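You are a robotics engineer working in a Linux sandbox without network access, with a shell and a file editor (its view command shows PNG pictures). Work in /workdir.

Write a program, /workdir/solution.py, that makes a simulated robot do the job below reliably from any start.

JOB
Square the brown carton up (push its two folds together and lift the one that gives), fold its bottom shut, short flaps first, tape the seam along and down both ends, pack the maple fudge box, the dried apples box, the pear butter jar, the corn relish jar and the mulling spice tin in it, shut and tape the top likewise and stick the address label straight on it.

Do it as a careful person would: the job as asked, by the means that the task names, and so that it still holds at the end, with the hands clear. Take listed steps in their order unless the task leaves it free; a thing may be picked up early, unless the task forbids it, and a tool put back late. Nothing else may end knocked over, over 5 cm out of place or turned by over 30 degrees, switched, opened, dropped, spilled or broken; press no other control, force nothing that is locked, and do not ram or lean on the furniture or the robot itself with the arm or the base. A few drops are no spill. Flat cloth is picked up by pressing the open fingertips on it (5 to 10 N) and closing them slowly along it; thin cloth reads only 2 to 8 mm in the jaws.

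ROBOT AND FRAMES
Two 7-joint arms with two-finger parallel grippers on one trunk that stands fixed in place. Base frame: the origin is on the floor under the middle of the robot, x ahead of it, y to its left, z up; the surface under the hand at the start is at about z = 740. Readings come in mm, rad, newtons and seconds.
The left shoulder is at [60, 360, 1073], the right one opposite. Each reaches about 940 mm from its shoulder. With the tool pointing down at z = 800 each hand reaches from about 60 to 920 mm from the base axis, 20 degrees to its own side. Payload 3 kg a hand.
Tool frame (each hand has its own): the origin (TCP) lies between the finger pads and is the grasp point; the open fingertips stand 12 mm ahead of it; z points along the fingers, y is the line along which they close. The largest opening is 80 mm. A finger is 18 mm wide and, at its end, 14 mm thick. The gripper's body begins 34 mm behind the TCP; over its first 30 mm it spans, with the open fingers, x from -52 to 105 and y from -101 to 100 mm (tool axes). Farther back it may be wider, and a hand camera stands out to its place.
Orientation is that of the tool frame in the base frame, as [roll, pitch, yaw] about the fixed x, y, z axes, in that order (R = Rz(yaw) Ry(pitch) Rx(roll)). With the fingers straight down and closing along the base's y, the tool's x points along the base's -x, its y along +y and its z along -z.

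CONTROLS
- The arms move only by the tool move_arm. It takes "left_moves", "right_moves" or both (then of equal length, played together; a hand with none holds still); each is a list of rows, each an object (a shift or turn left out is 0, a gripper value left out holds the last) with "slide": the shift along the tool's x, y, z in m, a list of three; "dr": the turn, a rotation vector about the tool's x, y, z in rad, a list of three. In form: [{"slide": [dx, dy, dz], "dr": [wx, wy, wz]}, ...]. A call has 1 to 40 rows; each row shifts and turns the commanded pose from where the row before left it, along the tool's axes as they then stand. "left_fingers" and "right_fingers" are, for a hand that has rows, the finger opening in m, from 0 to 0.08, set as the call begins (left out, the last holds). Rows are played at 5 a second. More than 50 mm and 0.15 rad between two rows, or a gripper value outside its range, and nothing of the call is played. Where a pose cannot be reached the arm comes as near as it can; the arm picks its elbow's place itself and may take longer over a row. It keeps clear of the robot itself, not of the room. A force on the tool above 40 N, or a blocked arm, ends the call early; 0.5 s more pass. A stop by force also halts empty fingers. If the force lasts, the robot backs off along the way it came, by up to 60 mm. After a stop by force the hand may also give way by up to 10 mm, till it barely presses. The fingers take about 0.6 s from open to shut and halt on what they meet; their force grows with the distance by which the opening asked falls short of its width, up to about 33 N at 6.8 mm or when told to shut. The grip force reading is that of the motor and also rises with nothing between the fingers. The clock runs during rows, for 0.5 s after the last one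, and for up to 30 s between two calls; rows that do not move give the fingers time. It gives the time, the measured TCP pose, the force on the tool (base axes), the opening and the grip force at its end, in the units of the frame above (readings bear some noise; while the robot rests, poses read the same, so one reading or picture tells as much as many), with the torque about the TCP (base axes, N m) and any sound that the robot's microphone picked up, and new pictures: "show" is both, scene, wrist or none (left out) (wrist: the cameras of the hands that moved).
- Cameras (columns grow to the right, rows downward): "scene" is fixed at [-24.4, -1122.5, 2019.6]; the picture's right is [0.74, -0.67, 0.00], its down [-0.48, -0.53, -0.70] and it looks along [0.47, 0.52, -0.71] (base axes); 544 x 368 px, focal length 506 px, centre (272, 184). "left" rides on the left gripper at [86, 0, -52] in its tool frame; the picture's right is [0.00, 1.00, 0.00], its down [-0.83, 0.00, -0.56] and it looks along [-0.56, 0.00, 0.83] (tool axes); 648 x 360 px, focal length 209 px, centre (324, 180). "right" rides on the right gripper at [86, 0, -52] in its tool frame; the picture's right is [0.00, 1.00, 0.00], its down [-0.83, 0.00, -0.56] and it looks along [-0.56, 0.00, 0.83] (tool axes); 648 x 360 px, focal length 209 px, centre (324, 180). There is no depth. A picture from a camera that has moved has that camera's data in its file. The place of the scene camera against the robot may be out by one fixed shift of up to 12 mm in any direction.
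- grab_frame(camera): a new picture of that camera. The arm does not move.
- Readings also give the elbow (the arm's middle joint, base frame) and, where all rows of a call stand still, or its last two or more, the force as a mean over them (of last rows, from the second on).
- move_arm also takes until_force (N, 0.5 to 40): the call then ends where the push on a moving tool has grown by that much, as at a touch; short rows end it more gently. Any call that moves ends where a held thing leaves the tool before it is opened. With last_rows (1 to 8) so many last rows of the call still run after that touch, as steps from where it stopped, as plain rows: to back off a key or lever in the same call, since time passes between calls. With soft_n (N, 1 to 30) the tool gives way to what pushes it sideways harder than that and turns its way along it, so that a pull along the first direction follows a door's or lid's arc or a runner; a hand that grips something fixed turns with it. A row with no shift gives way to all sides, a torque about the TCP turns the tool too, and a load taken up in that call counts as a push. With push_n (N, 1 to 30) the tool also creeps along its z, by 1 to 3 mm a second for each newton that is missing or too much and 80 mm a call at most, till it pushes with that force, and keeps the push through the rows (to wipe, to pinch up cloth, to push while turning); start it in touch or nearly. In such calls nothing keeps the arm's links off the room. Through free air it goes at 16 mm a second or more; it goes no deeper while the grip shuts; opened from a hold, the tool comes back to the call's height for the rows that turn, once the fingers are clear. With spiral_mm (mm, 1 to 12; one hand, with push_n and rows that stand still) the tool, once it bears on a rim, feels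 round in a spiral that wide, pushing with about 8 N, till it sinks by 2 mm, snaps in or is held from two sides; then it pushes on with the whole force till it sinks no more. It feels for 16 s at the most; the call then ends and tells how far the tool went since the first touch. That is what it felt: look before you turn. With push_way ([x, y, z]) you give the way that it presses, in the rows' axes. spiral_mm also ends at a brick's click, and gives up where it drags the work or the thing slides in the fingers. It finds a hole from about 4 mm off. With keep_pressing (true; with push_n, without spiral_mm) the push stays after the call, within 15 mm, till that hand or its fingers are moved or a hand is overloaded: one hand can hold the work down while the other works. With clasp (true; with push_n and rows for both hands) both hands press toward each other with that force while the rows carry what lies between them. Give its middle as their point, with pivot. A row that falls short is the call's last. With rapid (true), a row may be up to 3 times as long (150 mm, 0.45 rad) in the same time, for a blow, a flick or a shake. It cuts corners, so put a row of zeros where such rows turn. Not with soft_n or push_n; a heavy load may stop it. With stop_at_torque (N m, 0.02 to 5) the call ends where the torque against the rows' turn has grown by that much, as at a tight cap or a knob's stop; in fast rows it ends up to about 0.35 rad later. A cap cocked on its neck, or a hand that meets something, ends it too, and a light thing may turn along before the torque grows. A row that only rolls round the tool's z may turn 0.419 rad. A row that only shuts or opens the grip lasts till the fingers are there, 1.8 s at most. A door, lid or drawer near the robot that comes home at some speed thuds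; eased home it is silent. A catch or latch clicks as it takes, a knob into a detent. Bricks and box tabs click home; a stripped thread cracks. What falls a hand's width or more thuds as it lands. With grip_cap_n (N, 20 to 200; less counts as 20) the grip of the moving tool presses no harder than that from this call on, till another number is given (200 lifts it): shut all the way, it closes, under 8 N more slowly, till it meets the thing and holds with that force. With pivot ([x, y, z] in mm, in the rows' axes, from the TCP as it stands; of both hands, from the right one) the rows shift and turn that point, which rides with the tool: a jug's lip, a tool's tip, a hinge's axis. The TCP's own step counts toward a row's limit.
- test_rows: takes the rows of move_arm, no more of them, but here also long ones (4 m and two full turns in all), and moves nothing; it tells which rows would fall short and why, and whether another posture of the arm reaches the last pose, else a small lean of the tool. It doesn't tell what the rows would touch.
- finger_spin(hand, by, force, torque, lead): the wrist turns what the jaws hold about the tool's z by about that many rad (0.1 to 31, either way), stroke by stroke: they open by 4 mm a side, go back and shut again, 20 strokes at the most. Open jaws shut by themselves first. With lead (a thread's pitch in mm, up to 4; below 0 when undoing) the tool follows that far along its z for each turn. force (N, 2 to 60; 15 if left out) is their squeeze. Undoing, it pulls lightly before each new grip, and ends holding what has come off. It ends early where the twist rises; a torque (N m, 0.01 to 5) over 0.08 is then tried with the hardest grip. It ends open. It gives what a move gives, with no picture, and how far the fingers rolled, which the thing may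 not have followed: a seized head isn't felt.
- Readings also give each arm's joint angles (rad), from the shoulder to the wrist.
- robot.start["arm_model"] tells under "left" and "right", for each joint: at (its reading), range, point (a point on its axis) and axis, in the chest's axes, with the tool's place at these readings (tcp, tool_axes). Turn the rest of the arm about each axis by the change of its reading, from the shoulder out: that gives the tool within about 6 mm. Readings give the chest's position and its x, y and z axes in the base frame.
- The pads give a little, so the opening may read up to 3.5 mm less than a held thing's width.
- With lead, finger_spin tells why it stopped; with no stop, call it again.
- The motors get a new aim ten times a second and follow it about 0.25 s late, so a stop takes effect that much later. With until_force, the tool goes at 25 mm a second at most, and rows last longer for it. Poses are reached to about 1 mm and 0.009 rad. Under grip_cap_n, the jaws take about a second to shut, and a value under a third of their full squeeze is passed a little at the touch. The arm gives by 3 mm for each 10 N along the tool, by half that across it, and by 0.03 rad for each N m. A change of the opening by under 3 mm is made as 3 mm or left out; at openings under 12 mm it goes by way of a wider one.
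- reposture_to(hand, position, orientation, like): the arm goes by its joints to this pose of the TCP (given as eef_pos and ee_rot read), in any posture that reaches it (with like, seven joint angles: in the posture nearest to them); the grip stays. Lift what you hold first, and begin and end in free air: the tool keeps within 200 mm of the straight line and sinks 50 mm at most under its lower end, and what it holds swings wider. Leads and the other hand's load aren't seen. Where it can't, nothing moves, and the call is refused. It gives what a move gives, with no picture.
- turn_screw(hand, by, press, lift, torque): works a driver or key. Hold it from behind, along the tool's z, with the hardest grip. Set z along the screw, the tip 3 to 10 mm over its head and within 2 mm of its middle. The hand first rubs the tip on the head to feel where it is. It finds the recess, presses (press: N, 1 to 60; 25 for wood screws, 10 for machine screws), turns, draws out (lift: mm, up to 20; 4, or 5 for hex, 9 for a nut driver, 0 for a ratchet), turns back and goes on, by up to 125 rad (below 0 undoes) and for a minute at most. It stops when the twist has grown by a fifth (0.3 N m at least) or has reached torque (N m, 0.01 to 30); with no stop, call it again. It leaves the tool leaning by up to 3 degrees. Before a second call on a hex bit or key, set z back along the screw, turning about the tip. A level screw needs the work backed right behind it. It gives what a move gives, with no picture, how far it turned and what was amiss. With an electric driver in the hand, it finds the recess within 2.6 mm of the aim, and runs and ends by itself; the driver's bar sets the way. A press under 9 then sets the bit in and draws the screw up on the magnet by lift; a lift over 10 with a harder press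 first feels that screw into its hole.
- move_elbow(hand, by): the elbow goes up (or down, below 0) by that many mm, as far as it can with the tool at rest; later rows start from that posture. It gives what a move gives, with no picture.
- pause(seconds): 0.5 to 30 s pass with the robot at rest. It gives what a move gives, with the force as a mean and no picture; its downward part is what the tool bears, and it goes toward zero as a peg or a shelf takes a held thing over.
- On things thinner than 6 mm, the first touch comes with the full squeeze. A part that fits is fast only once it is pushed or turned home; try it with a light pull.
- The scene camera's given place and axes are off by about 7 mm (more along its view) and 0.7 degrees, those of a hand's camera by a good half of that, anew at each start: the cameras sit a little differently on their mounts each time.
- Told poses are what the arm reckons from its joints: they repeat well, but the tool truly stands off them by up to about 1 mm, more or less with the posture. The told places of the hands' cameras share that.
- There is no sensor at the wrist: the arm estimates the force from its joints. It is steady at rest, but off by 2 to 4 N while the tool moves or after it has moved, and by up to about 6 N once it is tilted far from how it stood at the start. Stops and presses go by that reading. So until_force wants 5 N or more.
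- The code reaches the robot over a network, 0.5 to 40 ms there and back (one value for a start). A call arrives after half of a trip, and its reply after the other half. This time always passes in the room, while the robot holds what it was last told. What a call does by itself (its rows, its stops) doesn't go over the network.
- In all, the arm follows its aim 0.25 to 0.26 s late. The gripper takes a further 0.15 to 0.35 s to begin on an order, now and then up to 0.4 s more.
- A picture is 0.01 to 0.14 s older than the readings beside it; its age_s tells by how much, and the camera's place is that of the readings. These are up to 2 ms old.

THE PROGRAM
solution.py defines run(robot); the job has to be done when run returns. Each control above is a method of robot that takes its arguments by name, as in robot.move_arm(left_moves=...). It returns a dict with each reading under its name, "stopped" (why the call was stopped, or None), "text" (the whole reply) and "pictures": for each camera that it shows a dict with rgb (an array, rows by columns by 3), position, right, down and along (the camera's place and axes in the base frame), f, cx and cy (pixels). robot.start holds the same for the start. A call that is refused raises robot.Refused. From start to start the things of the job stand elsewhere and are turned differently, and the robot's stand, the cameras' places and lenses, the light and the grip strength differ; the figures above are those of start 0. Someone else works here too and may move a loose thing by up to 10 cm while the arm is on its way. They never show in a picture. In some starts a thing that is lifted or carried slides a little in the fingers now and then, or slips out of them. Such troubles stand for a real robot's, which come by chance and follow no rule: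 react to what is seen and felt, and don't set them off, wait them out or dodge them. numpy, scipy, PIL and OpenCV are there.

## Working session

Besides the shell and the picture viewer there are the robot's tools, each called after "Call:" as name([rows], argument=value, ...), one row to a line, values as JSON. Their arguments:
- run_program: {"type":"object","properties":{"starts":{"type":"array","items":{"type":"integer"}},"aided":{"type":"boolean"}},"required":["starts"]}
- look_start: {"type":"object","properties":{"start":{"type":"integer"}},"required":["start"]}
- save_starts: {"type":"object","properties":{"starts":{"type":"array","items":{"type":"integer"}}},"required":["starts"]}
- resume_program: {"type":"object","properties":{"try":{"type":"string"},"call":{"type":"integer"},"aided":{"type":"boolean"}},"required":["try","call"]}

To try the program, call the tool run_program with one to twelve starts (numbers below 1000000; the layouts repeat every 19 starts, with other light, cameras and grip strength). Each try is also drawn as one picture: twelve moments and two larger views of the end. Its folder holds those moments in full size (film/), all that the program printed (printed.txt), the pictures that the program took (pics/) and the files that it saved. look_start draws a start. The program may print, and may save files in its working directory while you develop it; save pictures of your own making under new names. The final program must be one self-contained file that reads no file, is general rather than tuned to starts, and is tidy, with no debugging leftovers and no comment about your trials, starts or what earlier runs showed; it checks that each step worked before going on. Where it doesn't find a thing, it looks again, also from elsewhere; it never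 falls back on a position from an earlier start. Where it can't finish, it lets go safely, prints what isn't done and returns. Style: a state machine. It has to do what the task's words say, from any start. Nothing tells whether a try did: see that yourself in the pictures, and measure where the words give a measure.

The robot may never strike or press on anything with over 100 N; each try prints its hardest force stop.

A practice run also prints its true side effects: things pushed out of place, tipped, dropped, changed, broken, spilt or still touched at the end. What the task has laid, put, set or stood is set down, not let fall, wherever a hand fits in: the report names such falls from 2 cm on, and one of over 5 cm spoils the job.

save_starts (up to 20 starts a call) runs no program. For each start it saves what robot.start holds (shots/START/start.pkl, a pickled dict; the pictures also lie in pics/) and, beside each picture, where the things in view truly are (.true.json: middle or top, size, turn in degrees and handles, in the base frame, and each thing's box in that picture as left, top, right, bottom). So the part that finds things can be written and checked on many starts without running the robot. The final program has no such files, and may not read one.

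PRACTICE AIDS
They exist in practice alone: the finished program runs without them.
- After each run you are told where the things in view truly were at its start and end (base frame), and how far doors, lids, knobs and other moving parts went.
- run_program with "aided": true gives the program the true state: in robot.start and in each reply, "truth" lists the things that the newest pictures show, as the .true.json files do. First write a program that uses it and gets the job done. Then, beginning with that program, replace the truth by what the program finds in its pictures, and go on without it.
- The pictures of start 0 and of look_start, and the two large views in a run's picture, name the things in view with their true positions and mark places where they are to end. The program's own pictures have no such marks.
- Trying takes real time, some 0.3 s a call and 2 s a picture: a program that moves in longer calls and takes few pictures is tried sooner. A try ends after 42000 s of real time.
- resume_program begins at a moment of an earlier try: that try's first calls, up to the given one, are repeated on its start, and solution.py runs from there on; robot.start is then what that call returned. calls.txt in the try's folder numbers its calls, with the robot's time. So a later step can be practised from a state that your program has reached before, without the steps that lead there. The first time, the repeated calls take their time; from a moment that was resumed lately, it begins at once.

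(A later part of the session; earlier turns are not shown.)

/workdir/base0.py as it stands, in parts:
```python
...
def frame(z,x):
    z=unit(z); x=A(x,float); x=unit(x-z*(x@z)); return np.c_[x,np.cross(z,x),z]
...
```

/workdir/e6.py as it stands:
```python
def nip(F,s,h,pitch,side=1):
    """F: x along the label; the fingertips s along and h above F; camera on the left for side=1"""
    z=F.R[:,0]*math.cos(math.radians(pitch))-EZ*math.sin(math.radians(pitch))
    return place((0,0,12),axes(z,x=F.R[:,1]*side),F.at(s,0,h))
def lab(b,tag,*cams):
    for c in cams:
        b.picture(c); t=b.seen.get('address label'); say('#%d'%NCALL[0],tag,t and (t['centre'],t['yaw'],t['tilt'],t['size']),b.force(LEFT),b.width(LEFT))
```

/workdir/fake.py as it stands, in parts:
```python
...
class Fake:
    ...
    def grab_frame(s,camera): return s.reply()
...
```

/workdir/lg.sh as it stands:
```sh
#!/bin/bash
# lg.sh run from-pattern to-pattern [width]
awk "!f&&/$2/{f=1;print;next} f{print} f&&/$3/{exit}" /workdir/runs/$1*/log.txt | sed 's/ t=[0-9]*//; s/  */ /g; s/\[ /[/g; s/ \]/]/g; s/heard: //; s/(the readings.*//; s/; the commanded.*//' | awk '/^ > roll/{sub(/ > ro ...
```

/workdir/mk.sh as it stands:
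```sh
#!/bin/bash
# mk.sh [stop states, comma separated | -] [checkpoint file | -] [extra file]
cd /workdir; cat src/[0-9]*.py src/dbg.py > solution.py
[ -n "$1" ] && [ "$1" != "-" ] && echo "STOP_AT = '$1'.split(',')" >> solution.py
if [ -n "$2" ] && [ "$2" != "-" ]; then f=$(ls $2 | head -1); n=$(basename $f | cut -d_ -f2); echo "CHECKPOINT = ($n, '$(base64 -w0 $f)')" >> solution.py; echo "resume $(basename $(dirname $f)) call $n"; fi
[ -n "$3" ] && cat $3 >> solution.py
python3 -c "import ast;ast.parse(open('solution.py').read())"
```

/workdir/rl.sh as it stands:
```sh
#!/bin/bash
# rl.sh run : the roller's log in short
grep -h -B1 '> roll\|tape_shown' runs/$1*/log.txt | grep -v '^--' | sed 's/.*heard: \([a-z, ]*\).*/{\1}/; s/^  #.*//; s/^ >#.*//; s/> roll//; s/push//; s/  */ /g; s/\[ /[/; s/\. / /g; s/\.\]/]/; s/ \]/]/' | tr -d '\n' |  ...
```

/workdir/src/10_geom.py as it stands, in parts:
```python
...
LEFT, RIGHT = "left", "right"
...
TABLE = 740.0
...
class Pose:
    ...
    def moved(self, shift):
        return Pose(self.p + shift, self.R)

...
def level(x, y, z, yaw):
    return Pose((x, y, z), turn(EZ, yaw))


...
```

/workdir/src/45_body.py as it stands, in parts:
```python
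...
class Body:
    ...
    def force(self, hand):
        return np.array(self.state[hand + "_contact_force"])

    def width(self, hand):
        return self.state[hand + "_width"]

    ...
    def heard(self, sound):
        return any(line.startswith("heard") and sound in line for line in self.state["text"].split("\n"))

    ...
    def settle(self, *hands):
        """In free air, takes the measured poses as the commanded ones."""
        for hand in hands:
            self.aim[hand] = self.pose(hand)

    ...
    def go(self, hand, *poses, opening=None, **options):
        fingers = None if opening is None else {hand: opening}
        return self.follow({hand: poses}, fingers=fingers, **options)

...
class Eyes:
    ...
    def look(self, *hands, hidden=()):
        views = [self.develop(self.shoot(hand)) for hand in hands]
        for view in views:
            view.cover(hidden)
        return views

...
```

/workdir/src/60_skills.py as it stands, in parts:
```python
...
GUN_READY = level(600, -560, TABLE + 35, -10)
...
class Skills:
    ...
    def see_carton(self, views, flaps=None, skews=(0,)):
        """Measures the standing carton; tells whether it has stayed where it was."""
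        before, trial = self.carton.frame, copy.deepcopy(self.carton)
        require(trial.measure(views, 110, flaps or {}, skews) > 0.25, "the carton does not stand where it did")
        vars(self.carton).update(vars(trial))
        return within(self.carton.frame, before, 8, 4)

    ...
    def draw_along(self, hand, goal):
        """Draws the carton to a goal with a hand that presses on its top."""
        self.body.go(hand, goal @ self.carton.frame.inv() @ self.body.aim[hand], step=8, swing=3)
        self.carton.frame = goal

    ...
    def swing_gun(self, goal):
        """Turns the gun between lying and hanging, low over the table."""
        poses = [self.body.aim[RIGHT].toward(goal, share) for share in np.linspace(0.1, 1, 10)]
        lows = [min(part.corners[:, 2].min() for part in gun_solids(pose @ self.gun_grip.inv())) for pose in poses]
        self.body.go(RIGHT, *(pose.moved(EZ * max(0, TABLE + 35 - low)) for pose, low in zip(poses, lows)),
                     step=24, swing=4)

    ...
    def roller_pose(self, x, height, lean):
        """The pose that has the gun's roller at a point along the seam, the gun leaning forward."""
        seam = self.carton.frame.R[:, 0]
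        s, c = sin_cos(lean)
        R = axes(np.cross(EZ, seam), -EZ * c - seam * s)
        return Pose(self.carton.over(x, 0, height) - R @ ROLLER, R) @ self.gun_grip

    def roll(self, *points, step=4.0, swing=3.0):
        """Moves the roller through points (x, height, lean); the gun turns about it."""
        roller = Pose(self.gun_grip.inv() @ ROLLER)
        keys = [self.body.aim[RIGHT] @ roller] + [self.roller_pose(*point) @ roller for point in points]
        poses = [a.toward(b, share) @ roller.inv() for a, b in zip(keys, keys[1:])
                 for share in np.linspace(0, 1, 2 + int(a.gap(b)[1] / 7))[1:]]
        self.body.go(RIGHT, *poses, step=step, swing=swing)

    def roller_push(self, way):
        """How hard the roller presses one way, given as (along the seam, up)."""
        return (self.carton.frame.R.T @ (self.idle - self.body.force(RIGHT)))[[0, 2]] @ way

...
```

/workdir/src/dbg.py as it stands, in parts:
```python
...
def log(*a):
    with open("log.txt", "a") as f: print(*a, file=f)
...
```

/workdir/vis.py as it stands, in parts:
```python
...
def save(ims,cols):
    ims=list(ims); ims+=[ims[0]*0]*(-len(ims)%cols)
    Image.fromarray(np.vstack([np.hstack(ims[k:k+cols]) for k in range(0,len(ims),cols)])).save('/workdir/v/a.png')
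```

```bash
cd /workdir; ./rl.sh 074 | cut -c1-900; ls runs/077_start46/film/; grep -n "heard" runs/077_start46/log.txt | cut -c1-220 | head -20; ./lg.sh 077_start46 '== fetch_gun' '== tape' 200;  ./lg.sh 077_start46 '== recover' '== recover' 200 | head -30
```

```text
 [-140 -52 -22] 3.4 -5.1 [-130 -52 -22] 2.2 -5.3 [-126 -52 -22] -0.3 1.2 [-123 -52 -22] 0.4 -0.1 [-120 -52 -22] 0.6 0.1 [-117 -52 -22] 3.4 -0.5{rip} [-111 -52 -22] 6.4 -0.5 [-107 -52 -22] 7.0 -0.4{rip} [-107 -8 -22] 5.7 -0.3 [-107 2 -22] 6.0 0.6{rip} [-107 5 -22] 4.6 2.8 [-107 8 -22] 2.5 0.8 [-107 14 -18] 1.5 -0.1 [-102 16 -10] 0.3 0.4 [-102 13 -10] -0.3 -0.1 [-102 10 -10] 1.1 3.4 [-98 8.4 -10] 0.9 6.3 [-88 7.8 -10] 1.1 6.7{rip} [-60 7.3 -10] 1.3 8.8{rip} [-30 7.3 -10] 1.4 8.2{rip} [-5 7.2 -10] 1.2 8.8{rip} [17 7.3 -5] 1.4 8.1{rip, rip} [37 7.2 0] 0.9 8.9{rip} [62 7.3 8] 1.7 8.1{rip} [82 7.2 14] 2.0 10.2{rip} [97 7.6 20] 1.7 9.1 [124 -8 86] -1.4 0.2{rip} [120 -8 86] -3.5 -0.6 [118.4 -12 86] -5.8 0.9{rip} [117.7 -22 86] -5.4 0.9{rip} [116.9 -38 86] -4.6 -0.6 [115.9 -56 86] -5.4 0.0 [111.9 -56 52] -2.5 -0.7 [111.9 -56 44] -0.8 -1.2{snap} [113.4 -56 39] -1.2 -1.4
SHOWN [100 100 100]

00_0s.png
01_32s.png
02_63s.png
03_87s.png
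04_114s.png
05_148s.png
06_200s.png
07_255s.png
08_317s.png
09_399s.png
10_534s.png
11_636s.png
294:  #224 t=466 R[ 496 -192 1152] e[ 0.3  0.7 -1.9] F[ 1.7  0.7 -4.5] w22.0 heard: thud, thud

== fetch_gun #157
 #158 R[695 -699 930] e[-0.5 -0.3 0.] F[1.1 0. 0.] w50.0 
 >#159 see_gun [703. -751.2] 11.6 true - sc0.79 0.7s
 #160 R[748 -741 835] e[0.7 0.7 -0.2] F[-0.3 -0.3 0.1] w50.0 
 >#161 see_gun [702.2 -752.8] 11.8 true [2.9 0.2 29.] yaw+0 tilt0 sc0.79 0.6s
 #162 R[739 -745 761] e[0.6 -0.1 0.5] F[0. -0.1 0.6] w50.0 
 #163 R[753 -743 756] e[0.8 -0.9 3.6] F[-0.4 -0.5 4.4] w32.2 
 #164 R[753 -743 756] e[0.8 -0.4 3.3] F[0.9 -1.5 3.2] w22.0 
 #165 R[752 -743 775] e[0.4 -0.5 0.7] F[0.4 -0.5 -4.8] w22.0 
 (31 s)
== tape #165


== recover #220
 #221 L[647 -7 1100] e[0.1 -0.4 -8.2] F[0.9 -3.1 -4.5] w20.4 
 #222 repose L[520 330 1061] e[-126.5 337. -47.4] F[0.1 -1.4 -1.4] w20.4 
 #223 R[454 -26 1073] e[-1.5 1.3 -0.1] F[3.3 -0.4 -5.2] w22.0 
 #224 R[496 -192 1152] e[0.3 0.7 -1.9] F[1.7 0.7 -4.5] w22.0 thud, thud
 #225 R[639 -564 783] e[-2.4 3.4 -4.] F[-0.1 1. -4.4] w22.0 
 #226 R[742 -739 767] e[-2.2 3.9 -5.] F[-0.3 0.4 -3.2] w22.0 
 #227 R[745 -743 758] e[1.3 -0.4 5.7] F[-0.7 -1. 5.4] w22.0 
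 #228 R[745 -743 758] e[0.9 -0.4 5.9] F[-0.5 -1.1 -0.6] w50.0 
 #229 R[745 -742 834] e[1.2 0.4 -1.2] F[-0.3 0.3 -1.4] w50.0 
 #230 R[743 -743 1084] e[0.3 0. -23.9] F[-0.2 0.4 -0.9] w50.0 right hand out of reach, approached as far as the arm can: row 14 (row 14: the arm is stretched; short by 5.0 mm and 0.0 rad)
 #231 repose R[540 -481 1060] e[-202.7 262.4 -23.9] F[0.7 -0.9 -0.7] w50.0 
 #232 L[619 150 1047] e[-1.2 -0.3 -0.9] F[-1. -0.6 0.] w80.0 R[620 -379 1048] e[-0.2 1.3 -0.2] F[-0.2 -0.1 -1.] w80.0 
 #235 L[701 131 1047] e[0.6 1. -1.2] F[-1.4 -2.6 0.3] w80.0 R[700 -481 1048] e[-0.1 -0.6 -0.2] F[1.2 -0.8 -2.1] w80.0 
 #238 L[620 -20 1048] e[0.3 -0.3 0.5] F[0.3 1. -2.] w80.0 R[700 -450 1048] e[-0.1 -0.1 0.] F[-1. -0.4 -0.3] w80.0 
 >#240 see_carton [646.5 -102.7] 161.8 sk88 [90 90 90 90] true [408.3 -263.2 -631.] yaw+87 tilt91 sc0.19 6.5s
 (75 s)
== recover #240
```

```bash
cd /workdir; python3 -c "
from PIL import Image
a=Image.open('runs/077_start46/film/09_399s.png'); print(a.size)
w,h=a.size
b=a.crop((int(w*.35),0,int(w*.85),int(h*.85))).resize((int(w*.5*2),int(h*.85*2)),Image.LANCZOS); b.save('v/a.png')"; grep -n "roll\|lean\|theta" e4.py e5.py e6.py | cut -c1-170 | head -40; grep -n "t=39[0-9]\|t=40[0-9]" runs/077_start46/log.txt | cut -c1-60
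```

```text
(640, 400)
e4.py:4:    return place((-9,0,12) if b<90-tilt else (9,0,12),leaning(-end*B.R[:,0],tilt),B.at(end*(106.75-r*s+1.75*c),0,top-5.75+r*c+1.75*s))
e4.py:7:    return place((edge,0,12),leaning(-side*B.R[:,1],tilt),B.at(x,side*(76.75-r*s+1.75*c),top-1.75+r*c+1.75*s))
e5.py:1:def roller_at(b): return B.inv()@((b.pose(RIGHT)@GRIP.inv())@ROLLER)-vec(0,0,top)
e5.py:2:def bear(b,x,h,lean,way,want):
e5.py:3:    """advances the roller until it lags behind its aim; returns the aim that presses as wanted"""
e5.py:6:        b.go(RIGHT,rol(*at,lean),step=3); r=roller_at(b)[[0,2]]; lag=(at-r)@way
232:  #190 t=390 R[ 812 -139 1131] e[-0.2 -0.1  0.3] F[ 3.5 
234:  #191 t=391 R[ 812 -140 1128] e[ 0.1 -0.2  0.1] F[ 2.4 
236:  #192 t=391 R[ 813 -139 1126] e[0.2 0.1 0.8] F[ 2.9  0.
238:  #193 t=392 R[ 808 -138 1126] e[-0.3 -0.2  2. ] F[3.7 0
240:  #194 t=393 R[ 800 -136 1125] e[ 0.8 -0.8  1.9] F[3.9 0
242:  #195 t=395 R[ 773 -126 1125] e[0.2 0.  2.3] F[ 4.1 -1.
244:  #196 t=397 R[ 743 -117 1125] e[-0.  -0.8  2.6] F[3.  0
246:  #197 t=399 R[ 720 -110 1125] e[ 0.3 -1.1  2.3] F[ 4.3 
248:  #198 t=400 L[559 -84 968] e[ 0.5  1.3 -0.9] F[ 0.8 -1.
249:  #199 t=402 L[584  55 970] e[-0.3 -0.5  1. ] F[-1.5 -1.
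250:  #200 t=405 L[639 -29 954] e[0.3 0.8 0.3] F[ 1.9 -2.1 -
251:  #201 t=407 L[639 -29 942] e[0.4 0.7 8.4] F[ 2.8  0.1 1
252:  #202 t=409 R[ 682  -98 1127] e[-0.8 -1.2 -0.7] F[ 3.5 
```

View /workdir/v/a.png

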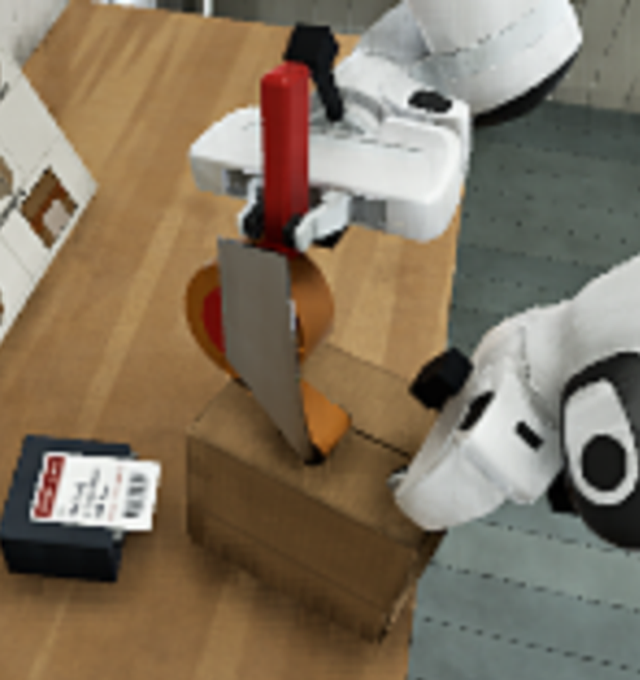

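```bash
cd /workdir; cat > h_start.py <<'E'
def HOOK(job):
    s, body, carton = job, job.body, job.carton
    seam, across, _ = carton.frame.R.T
    body.go(RIGHT, GUN_READY @ s.gun_grip, step=15, swing=4)
    s.swing_gun(s.roller_pose(-90, 40, -10).moved(across * 130))
    s.roll((-90, 40, -10), step=20)
    s.roll((-90, 22, -10))
    body.robot.grab_frame(camera=LEFT)
    body.settle(RIGHT); s.idle = body.force(RIGHT)
    x = -90
    for h in (16, 13, 11, 10, 9, 8, 7, 6, 5, 4, 3):
        s.roll((x, h, -10))
        if body.heard("rip"): break
    body.robot.grab_frame(camera=LEFT)
    for x in (-80, -70, -60):
        s.roll((x, h, -10))
    body.robot.grab_frame(camera=LEFT)
    job.state = None
E
./mk.sh - 'runs/077_start46/ck_165_tape.bin' h_start.py
```

```text
resume 077_start46 call 165
```

Call:
resume_program(try="077_start46", call=165)

```text
start 46: the program ran to its end; ended at 379 s after 21 calls; force stops 0; side effects: parcel back bottom is still touched; parcel front bottom is still touched; parcel gun is still touched; picture: runs/078_start46/film.png
truly, at the start (base frame, mm): brown carton middle [672.0, -370.0, 742.0], turned -81.0 degrees; maple fudge box middle [706.0, -142.0, 758.0], turned -126.0 degrees; brown carton inside top [623.0, -378.0, 818.0], turned -81.0 degrees; dried apples box middle [745.0, -26.0, 762.0], turned -31.0 degrees; pear butter jar middle [604.0, -150.0, 763.0], turned -89.0 degrees; corn relish jar middle [607.0, -72.0, 763.0], turned 130.0 degrees; mulling spice tin middle [659.0, 67.0, 760.0], turned 158.0 degrees; address label middle [861.0, -50.0, 815.0], turned -81.0 degrees; brown carton left bottom flap middle [579.0, -355.0, 748.0], turned to 0.0 degrees (shut 90.0, open 0.0);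 brown carton front bottom flap middle [579.0, -385.0, 742.0], turned to 0.0 degrees (shut 90.0, open 0.0); brown carton back bottom flap middle [603.0, -533.0, 751.0], turned to 0.0 degrees (shut 90.0, open 0.0); brown carton left wall middle [667.0, -340.0, 748.0], turned to 2.0 degrees (shut 90.0, open 0.0); brown carton back wall middle [696.0, -518.0, 751.0], turned to 178.0 degrees (shut 90.0, open 0.0); brown carton left top flap middle [756.0, -326.0, 748.0], turned to 0.0 degrees (shut 90.0, open 0.0); brown carton front top flap middle [765.0, -355.0, 742.0], turned to 0.0 degrees (shut 90.0, open 0.0); brown carton back top flap middle [788.0, -503.0, 751.0], turned to 0.0 degrees (shut 90.0, open 0.0)
truly, at the end (base frame, mm): brown carton middle [620.0, -175.0, 871.0], turned -18.0 degrees; maple fudge box middle [583.0, 161.0, 758.0], turned -107.0 degrees; brown carton inside top [643.0, -101.0, 921.0], turned -18.0 degrees; pear butter jar middle [704.0, 154.0, 763.0], turned -156.0 degrees; corn relish jar middle [777.0, 214.0, 763.0], turned 63.0 degrees; mulling spice tin middle [696.0, 224.0, 760.0], turned 92.0 degrees; address label middle [861.0, -50.0, 815.0], turned -81.0 degrees; brown carton left bottom flap middle [580.0, -83.0, 923.0], turned to 90.0 degrees (shut 90.0, open 0.0); brown carton front bottom flap middle [631.0, -138.0, 928.0], turned to 88.5 degrees (shut 90.0, open 0.0); red tape gun middle [775.0, -132.0, 1067.0], turned 131.0 degrees; brown carton left wall middle [545.0, -70.0, 871.0], turned to 87.4 degrees (shut 90.0, open 0.0); brown carton back bottom flap middle [661.0, -67.0, 927.0], turned to 90.3 degrees (shut 90.0, open 0.0); brown carton back wall middle [673.0, -30.0, 871.0], turned to 92.6 degrees (shut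 90.0, open 0.0); brown carton right bottom flap middle [712.0, -122.0, 923.0], turned to 90.0 degrees (shut 90.0, open 0.0); brown carton left top flap middle [545.0, -70.0, 782.0], turned to 0.0 degrees (shut 90.0, open 0.0); brown carton back top flap middle [673.0, -31.0, 778.0], turned to 1.7 degrees (shut 90.0, open 0.0)
truly, parts that move: brown carton left bottom flap turns from 90 (shut) to 0 (open) degrees: 0 at the start, 0 to 111 on the way, 90 at the end; brown carton front bottom flap turns from 90 (shut) to 0 (open) degrees: 0 at the start, -3.4 to 88.5 on the way, 88.5 at the end; brown carton back bottom flap turns from 90 (shut) to 0 (open) degrees: 0 at the start, -0.8 to 90.3 on the way, 90.3 at the end; brown carton left wall turns from 90 (shut) to 0 (open) degrees: 2 at the start, 2 to 90 on the way, 87.4 at the end; brown carton back wall turns from 90 (shut) to 0 (open) degrees: 178 at the start, 90 to 178 on the way, 92.6 at the end; brown carton left top flap turns from 90 (shut) to 0 (open) degrees: 0 at the start, 0 to 0 on the way, 0 at the end; brown carton front top flap turns from 90 (shut) to 0 (open) degrees: 0 at the start, -1.1 to 0.3 on the way, -0.5 at the end; brown carton back top flap turns from 90 (shut) to 0 (open) degrees: 0 at the start, 0 to 2.3 on the way, 1.7 at the end
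ended #186 t=379
```

```bash
cd /workdir; ./rl.sh 078; ls runs/078*/pics | tail -8; cat strip.py; sed -n '/^def hand_solids/,/^$/p' src/30_vision.py
```

```text
 [-90 40 -10] 3.8 -4.5 [-90 22 -10] 2.5 -5.0 [-90 16 -10] 0.2 0.4 [-90 13 -10] -0.2 1.0 [-90 11 -10] 0.2 3.5 [-90 10 -10] 0.7 5.9 [-90 9 -10] 1.2 8.5 [-90 8 -10] 1.3 9.7 [-90 7 -10] 1.2 11.1 [-90 6 -10] 1.3 12.0 [-90 5 -10] 1.5 12.4 [-90 4 -10] 1.3 12.9 [-90 3 -10] 1.5 12.8 [-80 3 -10] 1.2 11.5 [-70 3 -10] 1.4 11.7 [-60 3 -10] 1.0 11.8
207_left.json
207_left.png
220_left.json
220_left.png
224_left.json
224_left.png
#!/usr/bin/env python3
# strip.py run cam n scale cols [crop] [rot]
import sys,glob
from PIL import Image
run,cam,n,sc,cols=sys.argv[1],sys.argv[2],sys.argv[3],float(sys.argv[4]),int(sys.argv[5])
d=sorted(glob.glob(f'/workdir/runs/{run}*'))[-1]
fs=sorted(glob.glob(f'{d}/pics/*{cam}.png'),key=lambda f:(int(f.split('/')[-1].split('_')[0]),f))
if ':' in n: a,b=n.split(':'); fs=fs[int(a) if a else None:int(b) if b else None]
elif ',' in n: fs=[fs[int(k)] for k in n.split(',') if k]
else: fs=fs[-int(n):]
ims=[]
from PIL import ImageDraw
for f in fs:
    im=Image.open(f).convert('RGB')
    if len(sys.argv)>6 and sys.argv[6]!='-': im=im.crop(tuple(map(int,sys.argv[6].split(','))))
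    if len(sys.argv)>7: im=im.rotate(180)
    im=im.resize((int(im.width*sc),int(im.height*sc)),Image.LANCZOS); ImageDraw.Draw(im).text((3,3),f.split('/')[-1][:-4],fill=(0,0,255)); ims.append(im)
w=max(i.width for i in ims); h=max(i.height for i in ims)
W=Image.new('RGB',(w*min(cols,len(ims)),h*((len(ims)+cols-1)//cols)))
for j,i in enumerate(ims): W.paste(i,((j%cols)*w,(j//cols)*h))
W.save('/workdir/v/a.png'); print(W.size)
def hand_solids(opening, frame=Pose()):
    """The gripper: pads, fingers, body, the box on its back and the camera."""
    half = opening / 2
    parts = [((-10, s * half, -12), (10, s * (half + 15), 12)) for s in (1, -1)]
    parts += [((-11, s * half, -25), (11, s * (half + 21), -12)) for s in (1, -1)]
    parts += [((-11, s * half, -38), (11, s * (half + 28), -25)) for s in (1, -1)]
    parts += [((-18, -102, -58), (18, 102, -36)), ((-31, -102, -102), (31, 102, -58)),
              ((-52, -15, -82), (-28, 15, -48)), ((75, -16, -106), (112, 16, -52))]
    return [block(low, high, frame) for low, high in parts]
```

```bash
cd /workdir; cat > h_start.py <<'E'
def HOOK(job):
    s, body, carton = job, job.body, job.carton
    seam, across, _ = carton.frame.R.T
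    body.go(RIGHT, GUN_READY @ s.gun_grip, step=15, swing=4)
    s.swing_gun(s.roller_pose(-90, 40, -10).moved(across * 130))
    s.roll((-90, 40, -10), step=20)
    got = False
    for lean in (0, 10, 20, 28, 35):
        s.roll((-95, 22, lean))
        body.settle(RIGHT); s.idle = body.force(RIGHT)
        for h in (14, 12, 11, 10, 9, 8, 7, 6, 5, 4, 3):
            s.roll((-95, h, lean))
            got = body.heard("rip")
            if got or s.roller_push((0, -1)) > 9: break
        if not got:
            s.roll((-80, h, lean)); got = body.heard("rip")
        if got: break
        s.roll((-80, 22, lean))
    body.robot.grab_frame(camera=LEFT)
    s.roll((-50, h, lean))
    body.robot.grab_frame(camera=LEFT)
    job.state = None
E
./mk.sh - 'runs/077_start46/ck_165_tape.bin' h_start.py
```

```text
resume 077_start46 call 165
```

Call:
resume_program(try="077_start46", call=165)

```text
start 46: the program crashed; ended at 415 s after 54 calls; force stops 0; side effects: parcel back bottom is still touched; parcel front bottom is still touched; parcel gun is still touched; picture: runs/079_start46/film.png
truly, at the start (base frame, mm): brown carton middle [672.0, -370.0, 742.0], turned -81.0 degrees; maple fudge box middle [706.0, -142.0, 758.0], turned -126.0 degrees; brown carton inside top [623.0, -378.0, 818.0], turned -81.0 degrees; dried apples box middle [745.0, -26.0, 762.0], turned -31.0 degrees; pear butter jar middle [604.0, -150.0, 763.0], turned -89.0 degrees; corn relish jar middle [607.0, -72.0, 763.0], turned 130.0 degrees; mulling spice tin middle [659.0, 67.0, 760.0], turned 158.0 degrees; address label middle [861.0, -50.0, 815.0], turned -81.0 degrees; brown carton left bottom flap middle [579.0, -355.0, 748.0], turned to 0.0 degrees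 (shut 90.0, open 0.0); brown carton front bottom flap middle [579.0, -385.0, 742.0], turned to 0.0 degrees (shut 90.0, open 0.0); brown carton back bottom flap middle [603.0, -533.0, 751.0], turned to 0.0 degrees (shut 90.0, open 0.0); brown carton left wall middle [667.0, -340.0, 748.0], turned to 2.0 degrees (shut 90.0, open 0.0); brown carton back wall middle [696.0, -518.0, 751.0], turned to 178.0 degrees (shut 90.0, open 0.0); brown carton left top flap middle [756.0, -326.0, 748.0], turned to 0.0 degrees (shut 90.0, open 0.0); brown carton front top flap middle [765.0, -355.0, 742.0], turned to 0.0 degrees (shut 90.0, open 0.0); brown carton back top flap middle [788.0, -503.0, 751.0], turned to 0.0 degrees (shut 90.0, open 0.0)
truly, at the end (base frame, mm): brown carton middle [618.0, -176.0, 872.0], turned -18.0 degrees; maple fudge box middle [583.0, 161.0, 758.0], turned -107.0 degrees; brown carton inside top [641.0, -102.0, 922.0], turned -18.0 degrees; pear butter jar middle [704.0, 154.0, 763.0], turned -156.0 degrees; corn relish jar middle [777.0, 214.0, 763.0], turned 63.0 degrees; mulling spice tin middle [696.0, 224.0, 760.0], turned 92.0 degrees; address label middle [861.0, -50.0, 815.0], turned -81.0 degrees; brown carton left bottom flap middle [579.0, -84.0, 923.0], turned to 90.0 degrees (shut 90.0, open 0.0); brown carton front bottom flap middle [630.0, -139.0, 928.0], turned to 90.3 degrees (shut 90.0, open 0.0); red tape gun middle [673.0, -101.0, 1091.0], turned -4.0 degrees; brown carton left wall middle [543.0, -71.0, 871.0], turned to 87.4 degrees (shut 90.0, open 0.0); brown carton back bottom flap middle [659.0, -68.0, 928.0], turned to 90.3 degrees (shut 90.0, open 0.0); brown carton back wall middle [672.0, -31.0, 872.0], turned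 to 92.6 degrees (shut 90.0, open 0.0); brown carton right bottom flap middle [710.0, -123.0, 924.0], turned to 90.0 degrees (shut 90.0, open 0.0); brown carton left top flap middle [544.0, -71.0, 781.0], turned to 0.0 degrees (shut 90.0, open 0.0); brown carton back top flap middle [672.0, -32.0, 778.0], turned to 0.6 degrees (shut 90.0, open 0.0)
truly, parts that move: brown carton left bottom flap turns from 90 (shut) to 0 (open) degrees: 0 at the start, 0 to 90 on the way, 90 at the end; brown carton front bottom flap turns from 90 (shut) to 0 (open) degrees: 0 at the start, 0 to 90.3 on the way, 90.3 at the end; brown carton back bottom flap turns from 90 (shut) to 0 (open) degrees: 0 at the start, 0 to 90.3 on the way, 90.3 at the end; brown carton left wall turns from 90 (shut) to 0 (open) degrees: 2 at the start, 2 to 87.4 on the way, 87.4 at the end; brown carton back wall turns from 90 (shut) to 0 (open) degrees: 178 at the start, 92.6 to 178 on the way, 92.6 at the end; brown carton left top flap turns from 90 (shut) to 0 (open) degrees: 0 at the start, 0 to 0 on the way, 0 at the end; brown carton front top flap turns from 90 (shut) to 0 (open) degrees: 0 at the start, 0 to 0 on the way, 0 at the end; brown carton back top flap turns from 90 (shut) to 0 (open) degrees: 0 at the start, 0 to 1.8 on the way, 0.6 at the end
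Traceback (most recent call last):
  File "solution.py", line 2289, in run
    if HOOK: HOOK(job)
             ~~~~^^^^^
  File "solution.py", line 2324, in HOOK
    s.roll((-50, h, lean))
    ~~~~~~^^^^^^^^^^^^^^^^
  File "solution.py", line 2278, in outer
    r = inner(s, *a, **k); log(" >", name, tell(s, r, *a)); return r
  File "solution.py", line 1592, in roll
    self.body.go(RIGHT, *poses, step=step, swing=swing)
    ~~~~~~~~~~~~^^^^^^^^^^^^^^^^^^^^^^^^^^^^^^^^^^^^^^^
  File "solution.py", line 895, in go
    return self.follow({hand: poses}, fingers=fingers, **options)
           ~~~~~~~~~~~^^^^^^^^^^^^^^^^^^^^^^^^^^^^^^^^^^^^^^^^^^^
  File "solution.py", line 887, in follow
    return self.play(tracks, **options)
           ~~~~~~~~~^^^^^^^^^^^^^^^^^^^
  File "solution.py", line 873, in play
    raise Trouble("a move was cut short: %s" % (self.state["stopped"] or "out of reach"))
<run_path>.Trouble: a move was cut short: out of reach
```

```bash
cd /workdir; ./rl.sh 079; python3 strip.py 079 left 2 1 2
```

```text
 [-90 40 -10] 3.8 -4.5 [-95 22 0] 1.4 -3.8 [-95 14 0] 1.1 -1.1 [-95 12 0] 1.6 -0.5 [-95 11 0] 2.0 2.4 [-95 10 0] 1.8 5.6 [-95 9 0] 2.1 7.3 [-95 8 0] 2.4 9.1 [-80 8 0] 2.8 7.9 [-80 22 0] 2.0 -1.6 [-95 22 10] 0.8 -1.1 [-95 14 10] -0.1 0.0 [-95 12 10] -0.9 -0.1 [-95 11 10] -0.6 0.8 [-95 10 10] -0.7 4.5 [-95 9 10] -0.6 7.6 [-95 8 10] -0.8 9.9 [-80 8 10] 2.6 9.1 [-80 22 10] 0.9 -1.3 [-95 22 20] 0.7 0.3 [-95 14 20] -0.2 -0.6 [-95 12 20] 0.1 0.0 [-95 11 20] -0.2 0.8 [-95 10 20] -0.5 4.3 [-95 9 20] -0.8 7.2 [-95 8 20] -1.2 9.6 [-80 8 20] 1.5 9.4 [-80 22 20] 0.0 -0.8 [-95 22 28] 0.3 0.0 [-95 14 28] -1.0 -0.2 [-95 12 28] -1.8 -0.4 [-95 11 28] -1.5 0.5 [-95 10 28] -2.1 3.4 [-95 9 28] -2.3 6.9 [-95 8 28] -2.4 6.6 [-95 7 28] -2.7 9.0 [-95 6 28] -3.2 11.1 [-80 6 28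] -0.9 9.6 [-80 22 28] -0.7 -0.3 [-95 22 35] -0.4 -0.5 [-95 14 35] -0.4 0.3 [-95 12 35] -0.2 -0.5 [-95 11 35] -0.6 0.3 [-95 10 35] -1.0 2.6 [-95 9 35] -0.7 4.0 [-95 8 35] -1.1 6.1 [-95 7 35] -0.6 6.5 [-95 6 35] -0.9 9.1 [-80 6 35] 3.5 6.8 [-80 22 35] 0.1 -0.6
(648, 360)
```

View /workdir/v/a.png

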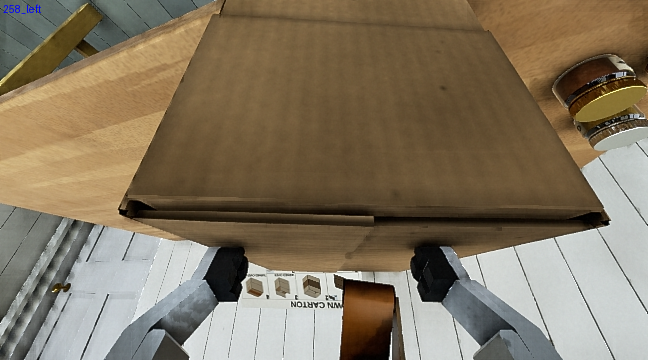

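```bash
cd /workdir; cat > h_start.py <<'E'
def HOOK(job):
    s, body, carton = job, job.body, job.carton
    try:
        s.draw_along(LEFT, level(626, -100, TABLE, 147))
        s.see_carton(s.eyes.look(LEFT))
        seam, across, _ = carton.frame.R.T
        body.go(RIGHT, GUN_READY @ s.gun_grip, step=15, swing=4)
        L = -56
        s.swing_gun(s.roller_pose(-140, -48, L).moved(across * 130))
        s.roll((-134, -52, L), step=20)
        s.roll((-130, -52, L))
        body.settle(RIGHT); s.idle = body.force(RIGHT)
        for x in range(-126, -100, 2):
            s.roll((x, -52, L))
            if s.roller_push((1, 0)) > 8: break
        body.robot.grab_frame(camera=RIGHT)
        for h in (-40, -25, -10, -4):
            s.roll((x, h, L))
        body.robot.grab_frame(camera=RIGHT)
    except Trouble as t: print(t)
    job.state = None
E
./mk.sh - 'runs/077_start46/ck_165_tape.bin' h_start.py
```

```text
resume 077_start46 call 165
```

Call:
resume_program(try="077_start46", call=165)

```text
start 46: the program ran to its end; ended at 383 s after 19 calls; force stops 0; side effects: parcel back bottom is still touched; parcel front bottom is still touched; parcel gun is still touched; picture: runs/080_start46/film.png
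truly, at the start (base frame, mm): brown carton middle [672.0, -370.0, 742.0], turned -81.0 degrees; maple fudge box middle [706.0, -142.0, 758.0], turned -126.0 degrees; brown carton inside top [623.0, -378.0, 818.0], turned -81.0 degrees; dried apples box middle [745.0, -26.0, 762.0], turned -31.0 degrees; pear butter jar middle [604.0, -150.0, 763.0], turned -89.0 degrees; corn relish jar middle [607.0, -72.0, 763.0], turned 130.0 degrees; mulling spice tin middle [659.0, 67.0, 760.0], turned 158.0 degrees; address label middle [861.0, -50.0, 815.0], turned -81.0 degrees; brown carton left bottom flap middle [579.0, -355.0, 748.0], turned to 0.0 degrees (shut 90.0, open 0.0); brown carton front bottom flap middle [579.0, -385.0, 742.0], turned to 0.0 degrees (shut 90.0, open 0.0); brown carton back bottom flap middle [603.0, -533.0, 751.0], turned to 0.0 degrees (shut 90.0, open 0.0); brown carton left wall middle [667.0, -340.0, 748.0], turned to 2.0 degrees (shut 90.0, open 0.0); brown carton back wall middle [696.0, -518.0, 751.0], turned to 178.0 degrees (shut 90.0, open 0.0); brown carton left top flap middle [756.0, -326.0, 748.0], turned to 0.0 degrees (shut 90.0, open 0.0); brown carton front top flap middle [765.0, -355.0, 742.0], turned to 0.0 degrees (shut 90.0, open 0.0); brown carton back top flap middle [788.0, -503.0, 751.0], turned to 0.0 degrees (shut 90.0, open 0.0)
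truly, at the end (base frame, mm): brown carton middle [584.0, -164.0, 872.0], turned -31.0 degrees; maple fudge box middle [583.0, 161.0, 758.0], turned -107.0 degrees; brown carton inside top [623.0, -98.0, 922.0], turned -31.0 degrees; pear butter jar middle [704.0, 154.0, 763.0], turned -156.0 degrees; corn relish jar middle [777.0, 214.0, 763.0], turned 63.0 degrees; address label middle [861.0, -50.0, 815.0], turned -81.0 degrees; brown carton left bottom flap middle [567.0, -65.0, 923.0], turned to 89.7 degrees (shut 90.0, open 0.0); brown carton front bottom flap middle [603.0, -131.0, 928.0], turned to 90.0 degrees (shut 90.0, open 0.0); red tape gun middle [862.0, -222.0, 959.0], turned 139.0 degrees; brown carton left wall middle [536.0, -45.0, 870.0], turned to 87.4 degrees (shut 90.0, open 0.0); brown carton back bottom flap middle [649.0, -68.0, 928.0], turned to 90.0 degrees (shut 90.0, open 0.0); brown carton back wall middle [670.0, -37.0, 872.0], turned to 92.6 degrees (shut 90.0, open 0.0); brown carton right bottom flap middle [686.0, -134.0, 925.0], turned to 89.7 degrees (shut 90.0, open 0.0); brown carton left top flap middle [537.0, -46.0, 780.0], turned to 0.0 degrees (shut 90.0, open 0.0); brown carton back top flap middle [666.0, -46.0, 779.0], turned to 13.5 degrees (shut 90.0, open 0.0); brown carton right top flap middle [719.0, -158.0, 784.0], turned to -0.0 degrees (shut 90.0, open 0.0)
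truly, parts that move: brown carton left bottom flap turns from 90 (shut) to 0 (open) degrees: 0 at the start, 0 to 89.7 on the way, 89.7 at the end; brown carton front bottom flap turns from 90 (shut) to 0 (open) degrees: 0 at the start, 0 to 90 on the way, 90 at the end; brown carton back bottom flap turns from 90 (shut) to 0 (open) degrees: 0 at the start, 0 to 90 on the way, 90 at the end; brown carton left wall turns from 90 (shut) to 0 (open) degrees: 2 at the start, 2 to 87.4 on the way, 87.4 at the end; brown carton back wall turns from 90 (shut) to 0 (open) degrees: 178 at the start, 92.6 to 178 on the way, 92.6 at the end; brown carton left top flap turns from 90 (shut) to 0 (open) degrees: 0 at the start, 0 to 0 on the way, 0 at the end; brown carton front top flap turns from 90 (shut) to 0 (open) degrees: 0 at the start, 0 to 0 on the way, 0 at the end; brown carton back top flap turns from 90 (shut) to 0 (open) degrees: 0 at the start, 0 to 13.8 on the way, 13.5 at the end
ended #184 t=383
```

```bash
cd /workdir; ./lg.sh 080 '#' 'xxx' 190
```

```text
 #166 L[562 -74 943] e[0.1 -2.7 8.5] F[-1.1 -2.9 12.] w80.0 
 >#167 see_carton [628.2 -97.7] 149.1 sk88 [90 90 90 90] true - sc0.52 1.2s
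 #168 R[645 -569 788] e[0.4 -1.1 0.4] F[-0.1 -0.6 -5.2] w22.0 
 #169 R[804 -401 930] e[0.3 -0.7 1.2] F[1.9 -1.6 -4.] w22.0 
 #170 R[842 -358 962] e[-0.8 -0.6 1.2] F[2.3 -1.7 -4.9] w22.0 
 #171 R[904 -245 958] e[-1.2 -1.5 2.] F[3. -1.5 -5.5] w22.0 > [-134 -52 -56] push 3.3 -5.5
 #172 R[900 -242 958] e[-1.4 -0.7 1.6] F[2.8 -0.9 -6.6] w22.0 > [-130 -52 -56] push 2.9 -6.6
 #173 R[898 -238 956] e[0.3 1. 0.1] F[2.8 -1. -5.9] w22.0 > [-126 -52 -56] push 0.1 0.7
 #174 R[896 -238 957] e[0.1 0.7 0.7] F[2.2 -0.6 -5.9] w22.0 > [-124 -52 -56] push -0.7 0.7
 #175 R[895 -238 957] e[0.6 -0.4 0.3] F[4.7 -1.1 -4.9] w22.0 > [-122 -52 -56] push 1.7 1.7
 #176 R[894 -237 956] e[1.5 -1.1 -0.1] F[7.3 -3.3 -5.1] w22.0 > [-120 -52 -56] push 5.1 1.5
 #177 R[893 -238 957] e[2.2 -2.4 0.4] F[9.2 -4.4 -4.6] w22.0 > [-118 -52 -56] push 7.3 2.0
 #178 R[892 -236 957] e[2.5 -2.2 0.8] F[9.4 -5.5 -4.4] w22.2 > [-116 -52 -56] push 8.0 2.2
 #180 R[891 -235 968] e[1.1 -0.7 -0.3] F[6.7 -3.5 -5.8] w22.6 > [-116 -40 -56] push 4.7 0.8
 #181 R[890 -235 983] e[0.8 -0.7 0.1] F[7.2 -3.1 -5.5] w22.6 > [-116 -25 -56] push 4.9 1.1
 #182 R[890 -235 998] e[0.7 -0.5 -0.2] F[6.6 -3.4 -5.3] w22.6 > [-116 -10 -56] push 4.5 1.3
 #183 R[891 -234 1004] e[1.1 0.2 -0.5] F[5.9 -3. -7.1] w22.6 > [-116 -4 -56] push 3.7 -0.5
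```

```bash
cd /workdir; cat > h_start.py <<'E'
def HOOK(job):
    s, body, carton = job, job.body, job.carton
    try:
        s.draw_along(LEFT, level(626, -100, TABLE, 147))
        s.see_carton(s.eyes.look(LEFT))
        seam, across, _ = carton.frame.R.T
        body.go(RIGHT, GUN_READY @ s.gun_grip, step=15, swing=4)
        s.swing_gun(s.roller_pose(-140, -48, -50).moved(across * 130))
        s.roll((-134, -52, -50), step=20)
        for L in (-50, -44, -38, -32, -26, -20):
            s.roll((-130, -52, L))
            body.settle(RIGHT); s.idle = body.force(RIGHT)
            got = False
            for x in range(-124, -100, 2):
                s.roll((x, -52, L))
                got = body.heard("rip")
                if got or s.roller_push((1, 0)) > 6.5 or body.width(RIGHT) > 22.3: break
            if got: break
            s.roll((-130, -52, L))
        for h in (-40, -25, -10, -4):
            s.roll((x, h, L))
        body.robot.grab_frame(camera=RIGHT)
    except Trouble as t: print(t)
    job.state = None
E
./mk.sh - 'runs/077_start46/ck_165_tape.bin' h_start.py
```

```text
resume 077_start46 call 165
```

Call:
resume_program(try="077_start46", call=165)

```text
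start 46: the program ran to its end; ended at 427 s after 62 calls; force stops 0; side effects: parcel back bottom is still touched; parcel front bottom is still touched; parcel gun is still touched; picture: runs/081_start46/film.png
truly, at the start (base frame, mm): brown carton middle [672.0, -370.0, 742.0], turned -81.0 degrees; maple fudge box middle [706.0, -142.0, 758.0], turned -126.0 degrees; brown carton inside top [623.0, -378.0, 818.0], turned -81.0 degrees; dried apples box middle [745.0, -26.0, 762.0], turned -31.0 degrees; pear butter jar middle [604.0, -150.0, 763.0], turned -89.0 degrees; corn relish jar middle [607.0, -72.0, 763.0], turned 130.0 degrees; mulling spice tin middle [659.0, 67.0, 760.0], turned 158.0 degrees; address label middle [861.0, -50.0, 815.0], turned -81.0 degrees; brown carton left bottom flap middle [579.0, -355.0, 748.0], turned to 0.0 degrees (shut 90.0, open 0.0); brown carton front bottom flap middle [579.0, -385.0, 742.0], turned to 0.0 degrees (shut 90.0, open 0.0); brown carton back bottom flap middle [603.0, -533.0, 751.0], turned to 0.0 degrees (shut 90.0, open 0.0); brown carton left wall middle [667.0, -340.0, 748.0], turned to 2.0 degrees (shut 90.0, open 0.0); brown carton back wall middle [696.0, -518.0, 751.0], turned to 178.0 degrees (shut 90.0, open 0.0); brown carton left top flap middle [756.0, -326.0, 748.0], turned to 0.0 degrees (shut 90.0, open 0.0); brown carton front top flap middle [765.0, -355.0, 742.0], turned to 0.0 degrees (shut 90.0, open 0.0); brown carton back top flap middle [788.0, -503.0, 751.0], turned to 0.0 degrees (shut 90.0, open 0.0)
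truly, at the end (base frame, mm): brown carton middle [584.0, -164.0, 873.0], turned -31.0 degrees; maple fudge box middle [583.0, 161.0, 758.0], turned -107.0 degrees; brown carton inside top [623.0, -97.0, 922.0], turned -31.0 degrees; pear butter jar middle [704.0, 154.0, 763.0], turned -156.0 degrees; corn relish jar middle [777.0, 214.0, 763.0], turned 63.0 degrees; address label middle [861.0, -50.0, 815.0], turned -81.0 degrees; brown carton left bottom flap middle [567.0, -65.0, 923.0], turned to 89.7 degrees (shut 90.0, open 0.0); brown carton front bottom flap middle [603.0, -130.0, 928.0], turned to 90.0 degrees (shut 90.0, open 0.0); red tape gun middle [815.0, -196.0, 1037.0], turned 124.0 degrees; brown carton left wall middle [536.0, -44.0, 870.0], turned to 87.4 degrees (shut 90.0, open 0.0); brown carton back bottom flap middle [649.0, -68.0, 928.0], turned to 90.0 degrees (shut 90.0, open 0.0); brown carton back wall middle [670.0, -36.0, 872.0], turned to 92.6 degrees (shut 90.0, open 0.0); brown carton right bottom flap middle [686.0, -134.0, 925.0], turned to 89.7 degrees (shut 90.0, open 0.0); brown carton left top flap middle [537.0, -46.0, 780.0], turned to 0.0 degrees (shut 90.0, open 0.0); brown carton back top flap middle [666.0, -45.0, 779.0], turned to 13.6 degrees (shut 90.0, open 0.0); brown carton right top flap middle [719.0, -157.0, 784.0], turned to -0.0 degrees (shut 90.0, open 0.0)
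truly, parts that move: brown carton left bottom flap turns from 90 (shut) to 0 (open) degrees: 0 at the start, 0 to 89.7 on the way, 89.7 at the end; brown carton front bottom flap turns from 90 (shut) to 0 (open) degrees: 0 at the start, 0 to 90 on the way, 90 at the end; brown carton back bottom flap turns from 90 (shut) to 0 (open) degrees: 0 at the start, 0 to 90 on the way, 90 at the end; brown carton left wall turns from 90 (shut) to 0 (open) degrees: 2 at the start, 2 to 87.4 on the way, 87.4 at the end; brown carton back wall turns from 90 (shut) to 0 (open) degrees: 178 at the start, 92.6 to 178 on the way, 92.6 at the end; brown carton left top flap turns from 90 (shut) to 0 (open) degrees: 0 at the start, 0 to 0 on the way, 0 at the end; brown carton front top flap turns from 90 (shut) to 0 (open) degrees: 0 at the start, 0 to 0 on the way, 0 at the end; brown carton back top flap turns from 90 (shut) to 0 (open) degrees: 0 at the start, 0 to 13.8 on the way, 13.6 at the end
ended #227 t=427
```

```bash
cd /workdir; cat > rl.sh <<'E'
#!/bin/bash
# rl.sh run : the roller's log in short
python3 - "$1" <<'P'
import sys,glob,re
w0=None;out='';pre=''
for l in open(sorted(glob.glob('/workdir/runs/%s*/log.txt'%sys.argv[1]))[0]):
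    if l.startswith('== tape'): out+='\nTAPE'; w0=None
    m=re.search(r'^  #\d+ t=\d+ R.* w([\d.]+) (.*)',l)
    if m:
        w=float(m.group(1)); h=re.search(r'heard: ([a-z, ]*)',l); pre=('{%s}'%h.group(1).strip() if h else '')
    if l.startswith(' > roll'):
        v=[float(x) for x in re.findall(r'-?[\d.]+',l)]
        out+=' [%g %g %g]%.1f,%.1f%s%s'%(round(v[0]),round(v[1]),round(v[2]),v[3],v[4],' w%.1f'%w if w0 is None or abs(w-w0)>0.15 else '',pre)
        if w0 is None or abs(w-w0)>0.15: w0=w
    if 'tape_shown' in l: out+='\n'+l.strip()
print(out)
P
E
./rl.sh 081
```

```text
 [-134 -52 -50]3.8,-5.7 w22.0 [-130 -52 -50]3.6,-6.6 [-124 -52 -50]-0.1,0.6 [-122 -52 -50]0.3,0.8 [-120 -52 -50]2.7,1.1 [-118 -52 -50]5.2,1.2 [-116 -52 -50]6.3,0.8 w22.2 [-114 -52 -50]6.4,0.9 w22.4 [-130 -52 -50]-0.2,1.3 [-130 -52 -44]-0.2,1.8 w22.0 [-124 -52 -44]-0.4,-1.0 [-122 -52 -44]1.0,-0.7 [-120 -52 -44]3.4,-0.4 [-118 -52 -44]4.2,-0.1 [-116 -52 -44]5.0,0.0 w22.2 [-114 -52 -44]5.3,-0.3 w22.4 [-130 -52 -44]-0.9,-1.3 w22.2 [-130 -52 -38]-1.8,-0.3 [-124 -52 -38]-0.2,0.1 [-122 -52 -38]0.1,-0.1 [-120 -52 -38]2.0,0.5 [-118 -52 -38]4.2,0.6 [-116 -52 -38]5.4,0.5 [-114 -52 -38]6.0,0.8 [-112 -52 -38]5.5,0.2 w22.6 [-130 -52 -38]0.4,-0.7 w22.1 [-130 -52 -32]1.2,-0.1 [-124 -52 -32]0.6,0.2 [-122 -52 -32]0.6,0.1 [-120 -52 -32]2.3,0.1 [-118 -52 -32]3.7,0.6 [-116 -52 -32]5.0,0.7 w22.3 [-114 -52 -32]5.4,1.1 [-112 -52 -32]5.7,0.2 w22.6 [-130 -52 -32]-0.4,0.3 w22.1 [-130 -52 -26]0.9,-0.8 [-124 -52 -26]-0.4,-0.1 [-122 -52 -26]-0.1,0.3 [-120 -52 -26]2.3,0.4 [-118 -52 -26]2.5,0.3 [-116 -52 -26]2.9,0.3 [-114 -52 -26]3.0,0.3 w22.4 [-130 -52 -26]-1.6,-0.3 w22.1 [-130 -52 -20]-0.8,-0.3 [-124 -52 -20]-1.0,0.4 [-122 -52 -20]0.5,1.3 [-120 -52 -20]2.0,1.5 [-118 -52 -20]3.3,0.8 [-116 -52 -20]3.9,1.2 [-114 -52 -20]4.7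,1.1 [-112 -52 -20]4.5,0.9 w22.4 [-130 -52 -20]1.0,1.7 w22.0 [-112 -40 -20]4.1,1.4 w22.3 [-112 -25 -20]4.7,0.7 [-112 -10 -20]2.2,0.8 [-112 -4 -20]2.9,-0.5
```

```bash
cd /workdir; ls runs/081*/pics | tail -3; ls runs/077_start46/pics | awk -F_ '$1>190 && $1<215' | tr '\n' ' '; grep -n "see_gun" runs/07[2-4]*/log.txt runs/067_start46/log.txt | head; python3 strip.py 081 right 1 1.5 1; cat runs/081*/printed.txt | head; head -c 600 runs/074_start46/log.txt
```

```text
204_left.png
267_right.json
267_right.png
194_right.json 194_right.png 196_right.json 196_right.png runs/073_start46/log.txt:91: >#209 see_gun [ 703.4 -751.8] 11.3 true - sc0.79 0.8s
runs/074_start46/log.txt:89: >#208 see_gun [ 704.6 -751.3] 11.9 true - sc0.79 0.8s
runs/067_start46/log.txt:167: >#151 see_gun [ 702.9 -751.7] 11.8 true [ 1.9 -0.7 29. ] yaw+0 tilt0 sc0.79 0.7s
runs/067_start46/log.txt:169: >#153 see_gun [ 701.7 -753. ] 11.8 true [ 3.4  0.3 29. ] yaw+0 tilt0 sc0.79 0.7s
runs/067_start46/log.txt:258: >#205 see_gun [ 703.8 -751.7] 11.5 true [ 2.1 -0.7 29. ] yaw+0 tilt0 sc0.78 0.8s
runs/067_start46/log.txt:303: >#245 see_gun [ 704.2 -752.1] 11.8 true - sc0.80 0.8s
runs/067_start46/log.txt:305: >#247 see_gun [ 703. -753.] 11.4 true [ 3.1  0.3 29. ] yaw+1 tilt0 sc0.79 0.8s
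runs/067_start46/log.txt:396: >#300 see_gun [ 703.8 -751.7] 11.4 true [ 2.1 -0.7 29. ] yaw+1 tilt0 sc0.79 0.8s
(972, 540)
ended #227 t=427
== tape #157 t=0
  #158 t=356 R[ 645 -567  788] e[0.1 0.8 0.3] F[ 0.6  0.1 -5.5] w22.0 
  #159 t=364 R[ 852 -290 1047] e[-0.1  0.1  0.4] F[ 3.1  0.3 -5.8] w22.0 
  #160 t=366 R[ 884 -163 1043] e[ 0.5 -0.1  0.5] F[ 3.1 -1.4 -5.1] w22.0 
 > roll [-140  -52  -22] push 3.4 -5.1
  #161 t=367 R[ 875 -160 1043] e[1.5 0.  0.8] F[ 1.9 -1.4 -5.3] w22.0 
 > roll [-130  -52  -22] push 2.2 -5.3
  #162 t=368 R[ 870 -158 1043] e[-0.5  0.7  0.3] F[ 1.9 -0.4 -4.1] w22.0 
 > roll [-126.  -52.  -22.] push -0.3 1.2
  #163 t=369 R[ 866 -158 1042] e[-0.6 -0.3 -0.4] F[ 2.8  0.1 -5.4] w22.0 
 > roll [-123.  -52.  -22
```

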